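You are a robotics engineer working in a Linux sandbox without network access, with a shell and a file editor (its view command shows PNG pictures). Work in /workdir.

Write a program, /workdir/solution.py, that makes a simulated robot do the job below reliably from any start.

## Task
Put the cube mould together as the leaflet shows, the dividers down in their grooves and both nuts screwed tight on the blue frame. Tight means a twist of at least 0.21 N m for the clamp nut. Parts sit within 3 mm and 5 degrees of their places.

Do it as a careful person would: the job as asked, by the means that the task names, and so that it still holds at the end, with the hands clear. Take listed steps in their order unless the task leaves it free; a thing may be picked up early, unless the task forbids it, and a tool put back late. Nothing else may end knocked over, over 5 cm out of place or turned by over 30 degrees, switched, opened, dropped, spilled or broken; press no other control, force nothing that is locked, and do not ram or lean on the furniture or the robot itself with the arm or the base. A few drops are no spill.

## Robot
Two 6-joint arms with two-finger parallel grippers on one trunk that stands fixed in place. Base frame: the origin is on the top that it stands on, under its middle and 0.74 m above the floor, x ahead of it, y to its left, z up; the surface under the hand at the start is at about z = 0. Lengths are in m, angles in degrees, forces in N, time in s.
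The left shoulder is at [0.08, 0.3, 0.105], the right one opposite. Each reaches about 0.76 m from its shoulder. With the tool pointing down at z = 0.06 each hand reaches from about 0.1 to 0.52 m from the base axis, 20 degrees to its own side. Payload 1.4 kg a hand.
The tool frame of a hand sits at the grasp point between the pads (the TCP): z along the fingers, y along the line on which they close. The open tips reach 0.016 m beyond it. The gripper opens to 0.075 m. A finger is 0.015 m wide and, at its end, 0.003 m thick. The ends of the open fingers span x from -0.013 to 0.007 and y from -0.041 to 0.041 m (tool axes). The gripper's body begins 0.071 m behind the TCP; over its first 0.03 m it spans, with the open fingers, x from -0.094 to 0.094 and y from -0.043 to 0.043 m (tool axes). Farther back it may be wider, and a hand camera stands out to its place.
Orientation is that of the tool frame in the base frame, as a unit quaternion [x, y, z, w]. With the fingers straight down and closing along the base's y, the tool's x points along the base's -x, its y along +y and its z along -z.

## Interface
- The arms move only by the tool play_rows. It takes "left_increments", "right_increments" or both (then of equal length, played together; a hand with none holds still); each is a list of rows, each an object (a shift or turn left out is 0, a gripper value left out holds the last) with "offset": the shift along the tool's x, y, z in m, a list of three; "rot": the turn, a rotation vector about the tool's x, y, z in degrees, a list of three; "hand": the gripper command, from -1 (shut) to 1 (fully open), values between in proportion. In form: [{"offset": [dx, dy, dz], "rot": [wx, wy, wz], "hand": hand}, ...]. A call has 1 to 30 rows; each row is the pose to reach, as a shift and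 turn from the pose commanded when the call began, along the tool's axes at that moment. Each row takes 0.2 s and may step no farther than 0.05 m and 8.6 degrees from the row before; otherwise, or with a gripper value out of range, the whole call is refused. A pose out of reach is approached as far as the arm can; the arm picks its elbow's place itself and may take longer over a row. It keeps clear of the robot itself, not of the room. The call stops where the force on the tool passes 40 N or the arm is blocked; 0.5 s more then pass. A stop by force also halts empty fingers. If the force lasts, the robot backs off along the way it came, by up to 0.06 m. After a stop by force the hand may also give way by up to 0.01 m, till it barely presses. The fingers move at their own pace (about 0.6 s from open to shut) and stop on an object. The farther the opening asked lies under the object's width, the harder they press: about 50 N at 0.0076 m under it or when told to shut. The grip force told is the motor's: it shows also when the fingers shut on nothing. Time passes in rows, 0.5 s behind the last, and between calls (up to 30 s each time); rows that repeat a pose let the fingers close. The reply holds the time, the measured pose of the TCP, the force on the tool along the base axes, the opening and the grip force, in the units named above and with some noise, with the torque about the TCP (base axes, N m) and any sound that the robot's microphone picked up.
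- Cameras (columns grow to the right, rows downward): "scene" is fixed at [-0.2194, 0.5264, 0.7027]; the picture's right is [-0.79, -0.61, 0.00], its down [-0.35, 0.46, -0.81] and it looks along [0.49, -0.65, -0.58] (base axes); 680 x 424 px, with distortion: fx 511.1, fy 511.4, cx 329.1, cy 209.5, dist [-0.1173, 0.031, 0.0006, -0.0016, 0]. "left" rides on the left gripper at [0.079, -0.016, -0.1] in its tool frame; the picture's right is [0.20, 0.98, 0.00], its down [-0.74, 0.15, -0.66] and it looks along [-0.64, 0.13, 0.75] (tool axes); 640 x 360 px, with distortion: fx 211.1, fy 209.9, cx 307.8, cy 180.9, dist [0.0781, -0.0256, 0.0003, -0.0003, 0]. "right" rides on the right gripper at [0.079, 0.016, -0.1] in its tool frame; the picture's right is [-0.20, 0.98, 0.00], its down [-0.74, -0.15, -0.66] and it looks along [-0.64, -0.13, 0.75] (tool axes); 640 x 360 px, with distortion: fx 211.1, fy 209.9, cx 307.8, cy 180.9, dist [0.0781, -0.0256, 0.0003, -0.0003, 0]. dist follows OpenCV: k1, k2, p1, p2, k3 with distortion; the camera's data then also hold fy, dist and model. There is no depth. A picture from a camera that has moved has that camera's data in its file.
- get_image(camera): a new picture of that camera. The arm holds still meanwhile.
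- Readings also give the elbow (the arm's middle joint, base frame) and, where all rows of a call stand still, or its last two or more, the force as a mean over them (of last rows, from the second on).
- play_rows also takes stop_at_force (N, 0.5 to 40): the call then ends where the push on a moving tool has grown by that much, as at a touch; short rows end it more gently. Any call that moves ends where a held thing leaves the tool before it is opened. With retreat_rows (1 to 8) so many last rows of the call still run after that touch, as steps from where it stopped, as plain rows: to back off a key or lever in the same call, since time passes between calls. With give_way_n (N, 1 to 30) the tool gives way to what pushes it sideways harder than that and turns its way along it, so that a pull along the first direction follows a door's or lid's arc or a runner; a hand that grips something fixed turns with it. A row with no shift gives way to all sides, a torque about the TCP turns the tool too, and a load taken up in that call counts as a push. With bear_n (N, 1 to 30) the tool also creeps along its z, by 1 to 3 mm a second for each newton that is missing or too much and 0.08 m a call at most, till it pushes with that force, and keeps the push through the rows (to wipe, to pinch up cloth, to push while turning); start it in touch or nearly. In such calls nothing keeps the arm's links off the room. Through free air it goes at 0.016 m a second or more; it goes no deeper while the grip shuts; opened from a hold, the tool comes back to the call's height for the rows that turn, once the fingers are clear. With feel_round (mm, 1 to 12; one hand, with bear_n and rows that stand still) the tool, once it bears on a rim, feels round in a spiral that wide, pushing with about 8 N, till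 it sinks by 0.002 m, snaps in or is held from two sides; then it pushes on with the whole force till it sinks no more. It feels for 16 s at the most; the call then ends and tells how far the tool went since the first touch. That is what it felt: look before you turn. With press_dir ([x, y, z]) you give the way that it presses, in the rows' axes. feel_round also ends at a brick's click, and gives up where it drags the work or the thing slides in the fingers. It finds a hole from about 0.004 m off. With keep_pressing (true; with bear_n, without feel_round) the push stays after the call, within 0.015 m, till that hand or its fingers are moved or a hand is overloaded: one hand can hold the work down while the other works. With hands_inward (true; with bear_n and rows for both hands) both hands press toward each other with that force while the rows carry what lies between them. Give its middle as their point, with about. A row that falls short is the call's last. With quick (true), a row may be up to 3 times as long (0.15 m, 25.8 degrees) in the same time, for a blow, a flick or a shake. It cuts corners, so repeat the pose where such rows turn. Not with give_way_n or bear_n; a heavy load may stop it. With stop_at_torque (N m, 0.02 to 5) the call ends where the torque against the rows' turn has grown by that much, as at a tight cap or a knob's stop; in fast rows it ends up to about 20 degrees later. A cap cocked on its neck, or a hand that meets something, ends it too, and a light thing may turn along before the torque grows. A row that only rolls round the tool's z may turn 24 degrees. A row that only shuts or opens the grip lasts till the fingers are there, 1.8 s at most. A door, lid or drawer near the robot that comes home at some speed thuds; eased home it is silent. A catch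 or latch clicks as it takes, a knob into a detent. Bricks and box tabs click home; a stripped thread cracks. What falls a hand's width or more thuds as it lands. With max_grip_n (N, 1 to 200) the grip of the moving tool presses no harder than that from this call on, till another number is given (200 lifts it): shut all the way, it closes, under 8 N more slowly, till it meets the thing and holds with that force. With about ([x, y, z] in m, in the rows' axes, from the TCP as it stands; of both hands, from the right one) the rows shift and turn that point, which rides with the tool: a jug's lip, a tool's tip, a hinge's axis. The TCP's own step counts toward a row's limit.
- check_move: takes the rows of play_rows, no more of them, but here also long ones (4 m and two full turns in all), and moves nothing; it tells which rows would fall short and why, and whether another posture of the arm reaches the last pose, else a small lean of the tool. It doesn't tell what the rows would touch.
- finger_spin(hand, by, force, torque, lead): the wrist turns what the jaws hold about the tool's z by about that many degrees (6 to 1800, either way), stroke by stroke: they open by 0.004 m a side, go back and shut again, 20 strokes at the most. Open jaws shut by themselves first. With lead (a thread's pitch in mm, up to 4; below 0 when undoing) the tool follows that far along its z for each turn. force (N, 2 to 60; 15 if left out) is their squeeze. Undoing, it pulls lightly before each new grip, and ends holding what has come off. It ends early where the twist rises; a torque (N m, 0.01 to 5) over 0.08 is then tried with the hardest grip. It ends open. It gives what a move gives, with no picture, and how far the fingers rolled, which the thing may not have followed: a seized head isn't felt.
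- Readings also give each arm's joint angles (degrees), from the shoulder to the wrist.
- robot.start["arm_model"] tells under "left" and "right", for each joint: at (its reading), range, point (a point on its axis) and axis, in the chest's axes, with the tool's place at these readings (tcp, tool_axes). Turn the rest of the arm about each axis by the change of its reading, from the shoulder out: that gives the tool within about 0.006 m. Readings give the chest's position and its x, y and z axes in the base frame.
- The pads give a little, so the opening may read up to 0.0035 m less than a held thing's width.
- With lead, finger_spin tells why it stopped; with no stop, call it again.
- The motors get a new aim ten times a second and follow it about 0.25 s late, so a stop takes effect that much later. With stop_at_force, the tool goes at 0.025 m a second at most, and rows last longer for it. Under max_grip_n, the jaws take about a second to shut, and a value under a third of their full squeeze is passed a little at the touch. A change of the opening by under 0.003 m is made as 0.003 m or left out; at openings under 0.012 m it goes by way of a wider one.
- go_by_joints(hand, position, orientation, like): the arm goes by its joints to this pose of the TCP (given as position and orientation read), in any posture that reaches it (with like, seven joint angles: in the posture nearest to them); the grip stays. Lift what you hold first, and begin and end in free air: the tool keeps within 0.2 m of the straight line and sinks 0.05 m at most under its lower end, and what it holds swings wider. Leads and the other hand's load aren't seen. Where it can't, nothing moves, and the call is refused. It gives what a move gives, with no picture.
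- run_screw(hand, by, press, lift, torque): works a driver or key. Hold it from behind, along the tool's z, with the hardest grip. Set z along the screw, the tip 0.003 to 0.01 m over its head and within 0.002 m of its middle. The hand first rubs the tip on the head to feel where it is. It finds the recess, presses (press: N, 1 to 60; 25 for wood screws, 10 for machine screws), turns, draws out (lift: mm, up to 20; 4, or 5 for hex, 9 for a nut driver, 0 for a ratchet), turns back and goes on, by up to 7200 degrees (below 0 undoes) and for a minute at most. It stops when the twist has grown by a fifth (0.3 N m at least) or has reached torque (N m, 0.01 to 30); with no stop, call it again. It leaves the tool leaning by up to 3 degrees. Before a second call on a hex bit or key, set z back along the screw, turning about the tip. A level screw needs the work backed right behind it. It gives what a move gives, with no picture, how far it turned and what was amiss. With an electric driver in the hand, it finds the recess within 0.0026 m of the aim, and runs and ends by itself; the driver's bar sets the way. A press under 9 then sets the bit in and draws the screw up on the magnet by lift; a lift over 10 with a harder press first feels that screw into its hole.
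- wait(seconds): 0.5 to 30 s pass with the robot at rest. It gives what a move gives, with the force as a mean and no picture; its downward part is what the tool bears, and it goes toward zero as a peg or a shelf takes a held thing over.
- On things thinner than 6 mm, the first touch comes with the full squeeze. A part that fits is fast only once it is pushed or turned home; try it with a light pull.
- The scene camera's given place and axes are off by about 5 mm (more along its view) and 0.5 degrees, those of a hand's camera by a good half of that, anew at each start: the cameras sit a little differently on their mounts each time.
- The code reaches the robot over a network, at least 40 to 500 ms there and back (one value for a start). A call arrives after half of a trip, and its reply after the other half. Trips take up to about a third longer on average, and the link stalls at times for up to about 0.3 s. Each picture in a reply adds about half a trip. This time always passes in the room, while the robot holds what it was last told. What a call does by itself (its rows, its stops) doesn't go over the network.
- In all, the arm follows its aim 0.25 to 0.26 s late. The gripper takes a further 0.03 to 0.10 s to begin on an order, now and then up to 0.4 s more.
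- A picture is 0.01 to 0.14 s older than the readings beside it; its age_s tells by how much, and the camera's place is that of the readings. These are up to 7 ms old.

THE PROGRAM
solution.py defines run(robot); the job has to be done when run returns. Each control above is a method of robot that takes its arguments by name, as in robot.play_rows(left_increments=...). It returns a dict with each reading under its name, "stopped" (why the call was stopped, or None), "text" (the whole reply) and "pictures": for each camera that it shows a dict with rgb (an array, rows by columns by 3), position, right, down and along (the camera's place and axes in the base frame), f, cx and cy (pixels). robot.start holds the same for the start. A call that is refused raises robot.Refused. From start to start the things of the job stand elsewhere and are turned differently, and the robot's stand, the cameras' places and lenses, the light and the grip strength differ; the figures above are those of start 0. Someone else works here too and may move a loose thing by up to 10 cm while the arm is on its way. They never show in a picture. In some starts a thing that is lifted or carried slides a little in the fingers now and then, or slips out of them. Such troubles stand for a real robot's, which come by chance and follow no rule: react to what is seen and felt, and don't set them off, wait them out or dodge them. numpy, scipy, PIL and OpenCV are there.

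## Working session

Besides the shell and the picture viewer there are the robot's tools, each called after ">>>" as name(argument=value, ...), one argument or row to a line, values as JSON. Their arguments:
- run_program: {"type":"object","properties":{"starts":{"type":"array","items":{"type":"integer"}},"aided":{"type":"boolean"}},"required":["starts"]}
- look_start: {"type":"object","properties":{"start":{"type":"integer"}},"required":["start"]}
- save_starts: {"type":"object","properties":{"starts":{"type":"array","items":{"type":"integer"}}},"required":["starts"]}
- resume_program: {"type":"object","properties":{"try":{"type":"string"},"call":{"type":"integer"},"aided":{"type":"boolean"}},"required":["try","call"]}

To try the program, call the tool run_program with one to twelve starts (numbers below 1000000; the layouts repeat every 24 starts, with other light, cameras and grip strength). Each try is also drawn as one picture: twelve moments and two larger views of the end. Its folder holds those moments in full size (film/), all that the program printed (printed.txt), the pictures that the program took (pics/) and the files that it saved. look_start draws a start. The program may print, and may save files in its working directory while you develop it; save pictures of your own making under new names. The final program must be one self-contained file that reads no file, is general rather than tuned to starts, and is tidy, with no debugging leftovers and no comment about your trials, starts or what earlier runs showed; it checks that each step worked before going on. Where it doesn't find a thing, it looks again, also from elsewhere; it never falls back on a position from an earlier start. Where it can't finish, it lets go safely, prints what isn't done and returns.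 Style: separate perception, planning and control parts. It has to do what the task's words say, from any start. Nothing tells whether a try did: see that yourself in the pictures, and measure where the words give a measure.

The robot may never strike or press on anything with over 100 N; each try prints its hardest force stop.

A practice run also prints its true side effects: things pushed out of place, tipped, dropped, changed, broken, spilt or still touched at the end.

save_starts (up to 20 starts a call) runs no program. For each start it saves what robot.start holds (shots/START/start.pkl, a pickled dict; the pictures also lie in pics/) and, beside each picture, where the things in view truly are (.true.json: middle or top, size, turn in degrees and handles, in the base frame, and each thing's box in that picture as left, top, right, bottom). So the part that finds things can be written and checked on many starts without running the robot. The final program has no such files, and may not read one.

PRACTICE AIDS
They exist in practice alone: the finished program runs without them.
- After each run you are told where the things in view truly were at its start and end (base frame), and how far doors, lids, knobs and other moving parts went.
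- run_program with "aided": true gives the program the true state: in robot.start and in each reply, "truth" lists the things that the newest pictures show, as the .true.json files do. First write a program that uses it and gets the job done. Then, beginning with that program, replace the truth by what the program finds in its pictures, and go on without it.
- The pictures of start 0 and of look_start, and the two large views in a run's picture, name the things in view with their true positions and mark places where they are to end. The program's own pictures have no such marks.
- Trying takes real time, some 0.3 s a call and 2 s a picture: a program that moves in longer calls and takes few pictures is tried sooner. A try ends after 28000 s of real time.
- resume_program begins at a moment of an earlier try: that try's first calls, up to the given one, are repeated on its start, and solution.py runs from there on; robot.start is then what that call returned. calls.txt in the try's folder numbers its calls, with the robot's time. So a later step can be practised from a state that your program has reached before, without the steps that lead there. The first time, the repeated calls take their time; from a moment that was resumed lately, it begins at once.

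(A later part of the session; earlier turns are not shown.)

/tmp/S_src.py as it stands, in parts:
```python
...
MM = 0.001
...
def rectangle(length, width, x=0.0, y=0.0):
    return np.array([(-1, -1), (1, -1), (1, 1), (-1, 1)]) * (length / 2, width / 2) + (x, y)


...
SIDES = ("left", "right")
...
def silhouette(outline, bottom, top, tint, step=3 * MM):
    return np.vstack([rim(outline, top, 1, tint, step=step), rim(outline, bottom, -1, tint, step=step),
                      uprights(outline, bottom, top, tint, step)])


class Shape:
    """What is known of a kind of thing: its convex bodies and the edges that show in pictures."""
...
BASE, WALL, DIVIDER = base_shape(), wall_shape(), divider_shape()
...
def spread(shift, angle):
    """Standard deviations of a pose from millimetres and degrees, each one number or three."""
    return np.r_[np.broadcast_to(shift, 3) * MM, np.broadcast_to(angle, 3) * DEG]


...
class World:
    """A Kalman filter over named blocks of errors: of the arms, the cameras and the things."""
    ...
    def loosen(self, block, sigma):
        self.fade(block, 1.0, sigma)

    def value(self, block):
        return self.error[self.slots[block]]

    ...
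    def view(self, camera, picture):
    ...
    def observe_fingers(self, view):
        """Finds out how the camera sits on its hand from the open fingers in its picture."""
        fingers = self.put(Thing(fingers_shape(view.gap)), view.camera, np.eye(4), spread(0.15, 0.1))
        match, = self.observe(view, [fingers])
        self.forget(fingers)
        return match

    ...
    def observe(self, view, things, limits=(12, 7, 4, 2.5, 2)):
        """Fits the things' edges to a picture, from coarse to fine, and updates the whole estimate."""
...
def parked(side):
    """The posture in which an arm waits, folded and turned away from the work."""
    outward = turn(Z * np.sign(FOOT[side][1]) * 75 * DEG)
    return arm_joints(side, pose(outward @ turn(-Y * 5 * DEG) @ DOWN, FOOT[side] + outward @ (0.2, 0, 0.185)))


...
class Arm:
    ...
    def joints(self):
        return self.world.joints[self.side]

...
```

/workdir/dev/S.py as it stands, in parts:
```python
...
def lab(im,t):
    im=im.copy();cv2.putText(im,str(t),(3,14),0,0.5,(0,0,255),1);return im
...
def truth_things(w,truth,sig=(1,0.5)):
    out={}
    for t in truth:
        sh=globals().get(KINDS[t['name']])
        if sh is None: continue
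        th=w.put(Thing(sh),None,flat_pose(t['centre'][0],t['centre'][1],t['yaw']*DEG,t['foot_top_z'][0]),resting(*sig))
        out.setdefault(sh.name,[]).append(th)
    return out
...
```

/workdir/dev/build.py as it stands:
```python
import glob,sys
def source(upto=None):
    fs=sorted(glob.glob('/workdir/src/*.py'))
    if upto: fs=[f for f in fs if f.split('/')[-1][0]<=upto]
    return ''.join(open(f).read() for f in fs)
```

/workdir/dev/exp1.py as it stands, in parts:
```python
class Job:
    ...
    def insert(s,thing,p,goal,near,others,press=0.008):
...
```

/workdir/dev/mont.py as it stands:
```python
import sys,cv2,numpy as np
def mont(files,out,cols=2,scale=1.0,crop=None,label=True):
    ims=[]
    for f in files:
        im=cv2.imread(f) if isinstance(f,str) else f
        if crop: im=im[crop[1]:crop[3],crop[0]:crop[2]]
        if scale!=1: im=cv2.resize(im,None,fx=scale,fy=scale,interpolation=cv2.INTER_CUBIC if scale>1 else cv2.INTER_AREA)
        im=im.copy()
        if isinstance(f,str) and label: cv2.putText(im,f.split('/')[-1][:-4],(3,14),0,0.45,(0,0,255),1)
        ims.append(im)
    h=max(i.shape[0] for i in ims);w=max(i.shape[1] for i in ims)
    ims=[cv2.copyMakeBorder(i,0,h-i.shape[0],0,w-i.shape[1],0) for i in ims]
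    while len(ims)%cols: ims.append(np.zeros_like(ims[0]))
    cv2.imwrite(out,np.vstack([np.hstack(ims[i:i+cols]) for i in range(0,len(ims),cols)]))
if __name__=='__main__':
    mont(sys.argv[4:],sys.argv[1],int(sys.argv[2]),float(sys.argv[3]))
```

View /workdir/runs/008_start7/film.png

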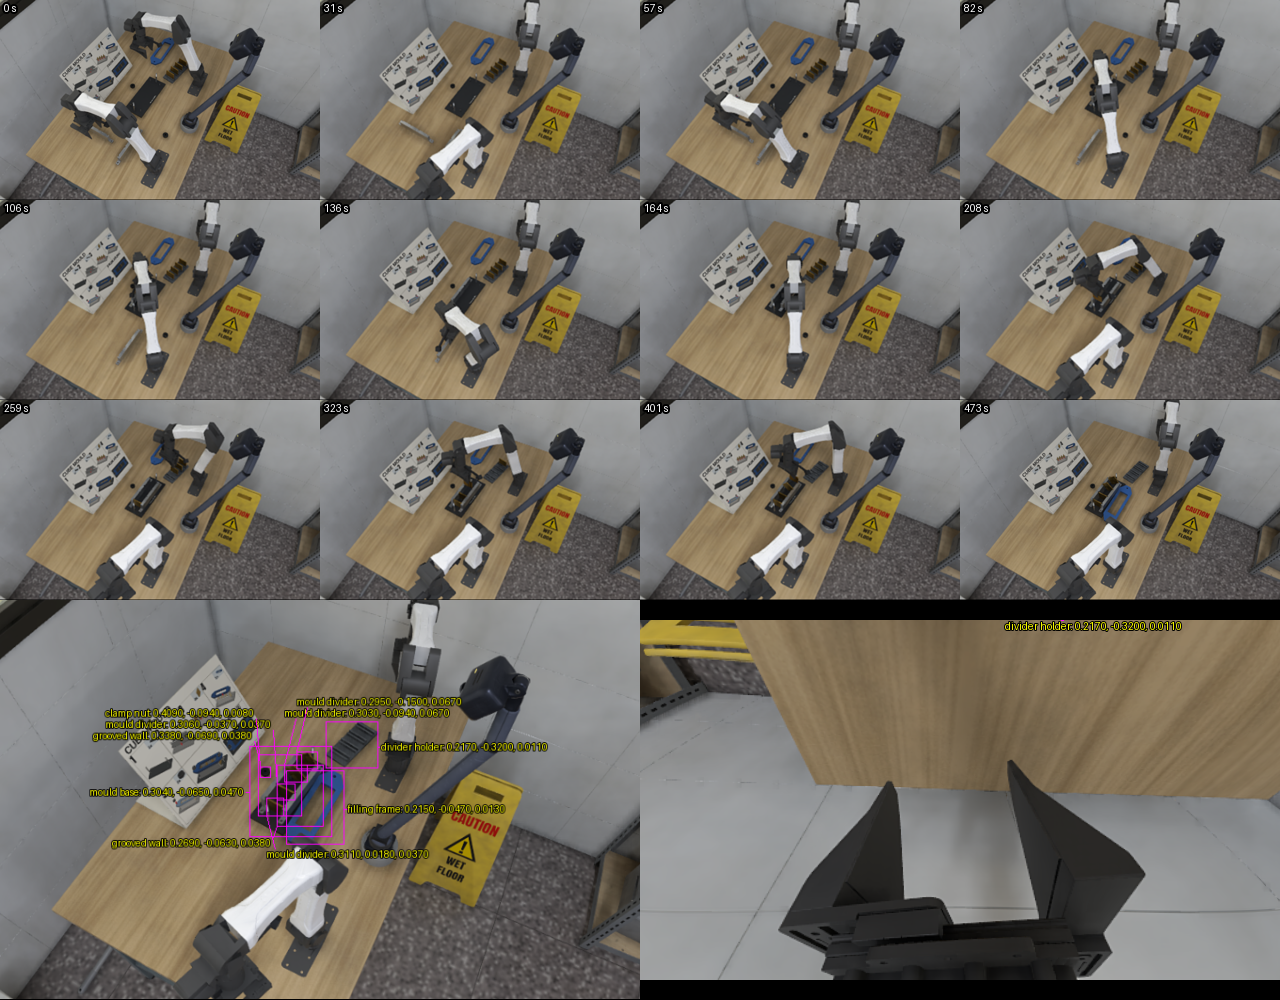

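```bash
cd /workdir; ls runs/008_start7/pics | grep png | tr '\n' ' '; python3 - <<'E'
import sys
sys.path.insert(0,'dev')
from S import *
L=pickle.load(open('runs/008_start7/tape.pkl','rb'))
def im(n): return list(L[n][2]['pictures'].values())[0]['rgb'][:,:,::-1]
mont([lab(im(n)[0:220,170:470],n) for n in (101,120,196,201,205,233)],'pics/m.png',3,2.2)
for n in (63,101,140,176,205,237):
    print(n,[(t['name'],t['centre'],t['foot_top_z'],t['tilt']) for t in L[n][2]['truth'] if t['name'] in('grooved wall','mould divider')])
E
```

```text
000_left.png 000_right.png 000_scene.png 008_left.png 010_left.png 013_left.png 015_left.png 019_right.png 022_right.png 024_right.png 027_right.png 033_left.png 042_left.png 045_left.png 048_left.png 058_left.png 076_left.png 081_left.png 085_left.png 091_left.png 093_left.png 097_left.png 103_left.png 121_left.png 126_left.png 130_right.png 136_right.png 139_right.png 141_right.png 148_right.png 166_right.png 170_right.png 174_right.png 181_right.png 184_right.png 187_right.png 188_right.png 205_right.png 209_right.png 213_right.png 219_right.png 222_right.png 225_right.png 232_right.png 237_right.png 241_right.png 245_right.png 252_right.png 254_right.png 258_right.png 266_right.png 272_right.png 276_right.png 279_right.png 286_right.png 288_right.png 291_right.png 296_right.png 303_right.png 307_right.png 63 [('grooved wall', [0.232, 0.256, 0.025], [0.0, 0.05], 0), ('grooved wall', [0.336, -0.069, 0.037], [0.012, 0.062], 0), ('mould divider', [0.232, -0.255, 0.035], [0.01, 0.06], 0), ('mould divider', [0.222, -0.298, 0.035], [0.01, 0.06], 0), ('mould divider', [0.212, -0.341, 0.035], [0.01, 0.06], 0), ('mould divider', [0.202, -0.384, 0.035], [0.01, 0.06], 0)]
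101 [('grooved wall', [0.271, -0.063, 0.037], [0.012, 0.062], 0), ('grooved wall', [0.336, -0.069, 0.037], [0.012, 0.062], 0), ('mould divider', [0.232, -0.255, 0.035], [0.01, 0.06], 0), ('mould divider', [0.222, -0.298, 0.035], [0.01, 0.06], 0), ('mould divider', [0.212, -0.341, 0.035], [0.01, 0.06], 0), ('mould divider', [0.202, -0.384, 0.035], [0.01, 0.06], 0)]
140 [('grooved wall', [0.271, -0.063, 0.037], [0.012, 0.062], 0), ('grooved wall', [0.336, -0.069, 0.037], [0.012, 0.062], 0), ('mould divider', [0.311, 0.018, 0.037], [0.012, 0.062], 0), ('mould divider', [0.222, -0.298, 0.035], [0.01, 0.06], 0), ('mould divider', [0.212, -0.341, 0.035], [0.01, 0.06], 0), ('mould divider', [0.202, -0.384, 0.035], [0.01, 0.06], 0)]
176 [('grooved wall', [0.271, -0.063, 0.037], [0.012, 0.062], 0), ('grooved wall', [0.336, -0.069, 0.037], [0.012, 0.062], 0), ('mould divider', [0.311, 0.018, 0.037], [0.012, 0.062], 0), ('mould divider', [0.306, -0.037, 0.037], [0.012, 0.062], 0), ('mould divider', [0.212, -0.341, 0.035], [0.01, 0.06], 0), ('mould divider', [0.202, -0.384, 0.035], [0.01, 0.06], 0)]
205 [('grooved wall', [0.27, -0.063, 0.037], [0.012, 0.063], 3), ('grooved wall', [0.338, -0.069, 0.038], [0.012, 0.063], 4), ('mould divider', [0.311, 0.018, 0.037], [0.012, 0.062], 0), ('mould divider', [0.306, -0.037, 0.037], [0.012, 0.062], 0), ('mould divider', [0.301, -0.094, 0.069], [0.032, 0.106], 38), ('mould divider', [0.202, -0.384, 0.035], [0.01, 0.06], 0)]
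237 [('grooved wall', [0.269, -0.063, 0.038], [0.012, 0.063], 5), ('grooved wall', [0.338, -0.069, 0.038], [0.012, 0.063], 5), ('mould divider', [0.311, 0.018, 0.037], [0.012, 0.062], 0), ('mould divider', [0.306, -0.037, 0.037], [0.012, 0.062], 0), ('mould divider', [0.303, -0.094, 0.067], [0.03, 0.105], 43), ('mould divider', [0.296, -0.149, 0.067], [0.03, 0.105], 42)]
```

View /workdir/pics/m.png

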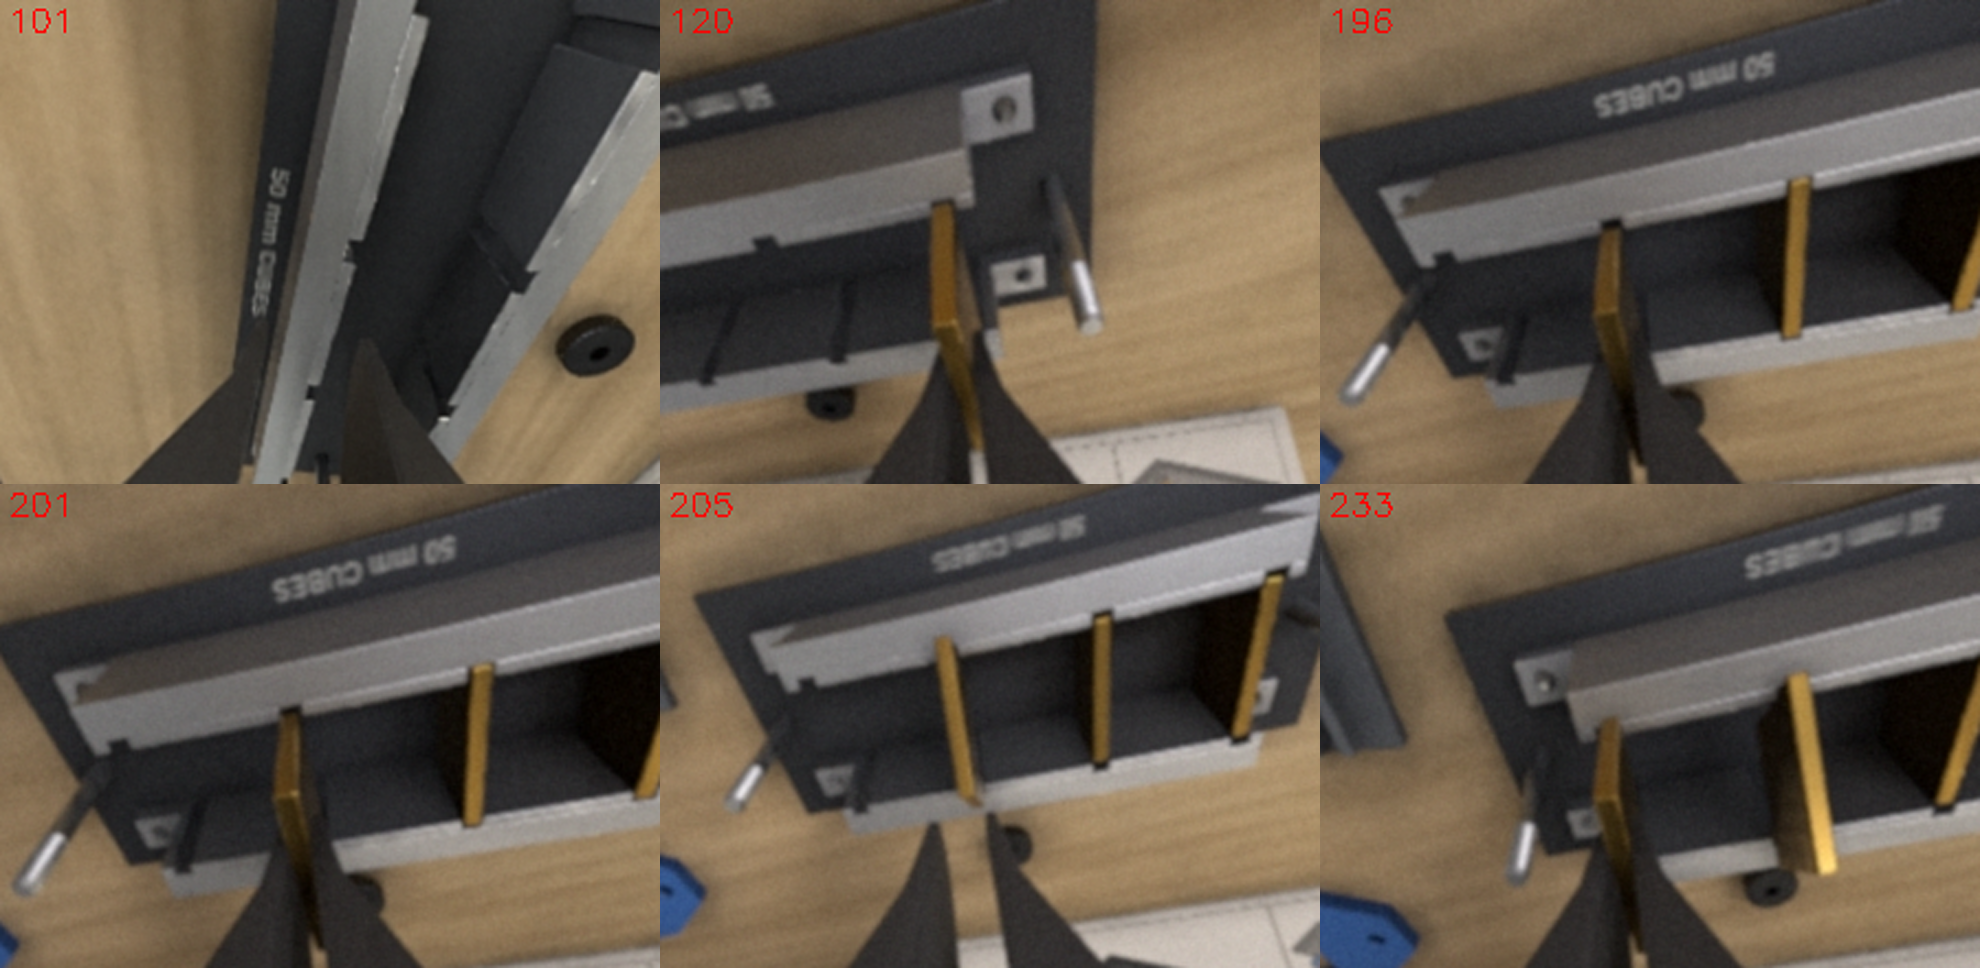

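```bash
cd /workdir; cat >> dev/S.py <<'E'
def tape(run):
    return pickle.load(open(glob.glob(f'/workdir/runs/{int(run):03d}_*/tape.pkl')[0],'rb'))
def tim(L,n): return np.ascontiguousarray(list(L[n][2]['pictures'].values())[0]['rgb'][:,:,::-1])
E
python3 - <<'E'
import sys
sys.path.insert(0,'dev')
from S import *
L=tape(8)
for lo,hi,ln,wd in [(0.002,0.012,.274,.116),(0,0.012,.274,.116),(0.001,0.012,.274,.116),(0.003,0.012,.274,.116),(0.004,0.012,.274,.116)]:
    w=World()
    for s in SIDES: w.gaps[s]=0.075;w.joints[s]=parked(s)
    th=truth_things(w,[t for t in L[0][2]['truth']],(0.4,0.3))
    b=th['base'][0];b.shape=Shape('base',BASE.solids.bodies,[silhouette(rectangle(ln,wd),lo,hi,'dark',4*MM)])
    w.loosen(b,spread((0,0,3),0))
    res=[]
    for k,n in enumerate((6,8,10,12,15,17,19,21)):
        cam,p=list(L[n][2]['pictures'].items())[0];v=w.view(cam,p)
        m,=w.observe(v,[b],(35,22,12,7,4,2.5,2));w.observe_fingers(v)
        ms=w.observe(v,[b]+th['nut']+th['frame']+th['wall']+th['holder'],(4,2.5,2))
        res.append(ms[0].misses[ms[0].agreeing].std())
    print(lo,hi,np.array(res),'z',w.value(b)[2]/MM,w.value(('left','fringe')),w.value(('right','fringe')))
mont([tim(L,n)[0:200,120:520] for n in (8,12,17,21)],'pics/m.png',2,2.4)
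E
```

```text
0.002 0.012 [0.1384 0.1357 0.1528 0.1779 0.2063 0.1515 0.2103 0.1956] z -0.03799907864477335 [-0.5505  0.0455 -0.5683  0.      0.     -0.1259  0.    ] [-0.5777  0.2824 -0.4436  0.      0.     -0.2513  0.    ]
0 0.012 [0.1451 0.1704 0.2049 0.176  0.1951 0.2022 0.2371 0.2354] z -0.0012175428143365824 [-0.757   0.0401 -0.5761  0.      0.     -0.1518  0.    ] [-0.8308  0.2774 -0.4352  0.      0.     -0.2622  0.    ]
0.001 0.012 [0.1447 0.1496 0.1707 0.1602 0.1957 0.1725 0.2374 0.222 ] z 0.003171854103727841 [-0.6568  0.0447 -0.5677  0.      0.     -0.1391  0.    ] [-0.7127  0.2746 -0.4406  0.      0.     -0.271   0.    ]
0.003 0.012 [0.1386 0.1326 0.1625 0.193  0.2189 0.1575 0.2003 0.1928] z -0.030029073845718835 [-0.4591  0.0595 -0.5758  0.      0.     -0.1162  0.    ] [-0.468   0.279  -0.4439  0.      0.     -0.2431  0.    ]
0.004 0.012 [0.1379 0.1051 0.1641 0.188  0.2167 0.1697 0.1868 0.1858] z -0.0225434155702898 [-0.3857  0.0635 -0.5768  0.      0.     -0.1154  0.    ] [-0.3756  0.274  -0.4407  0.      0.     -0.2451  0.    ]
```

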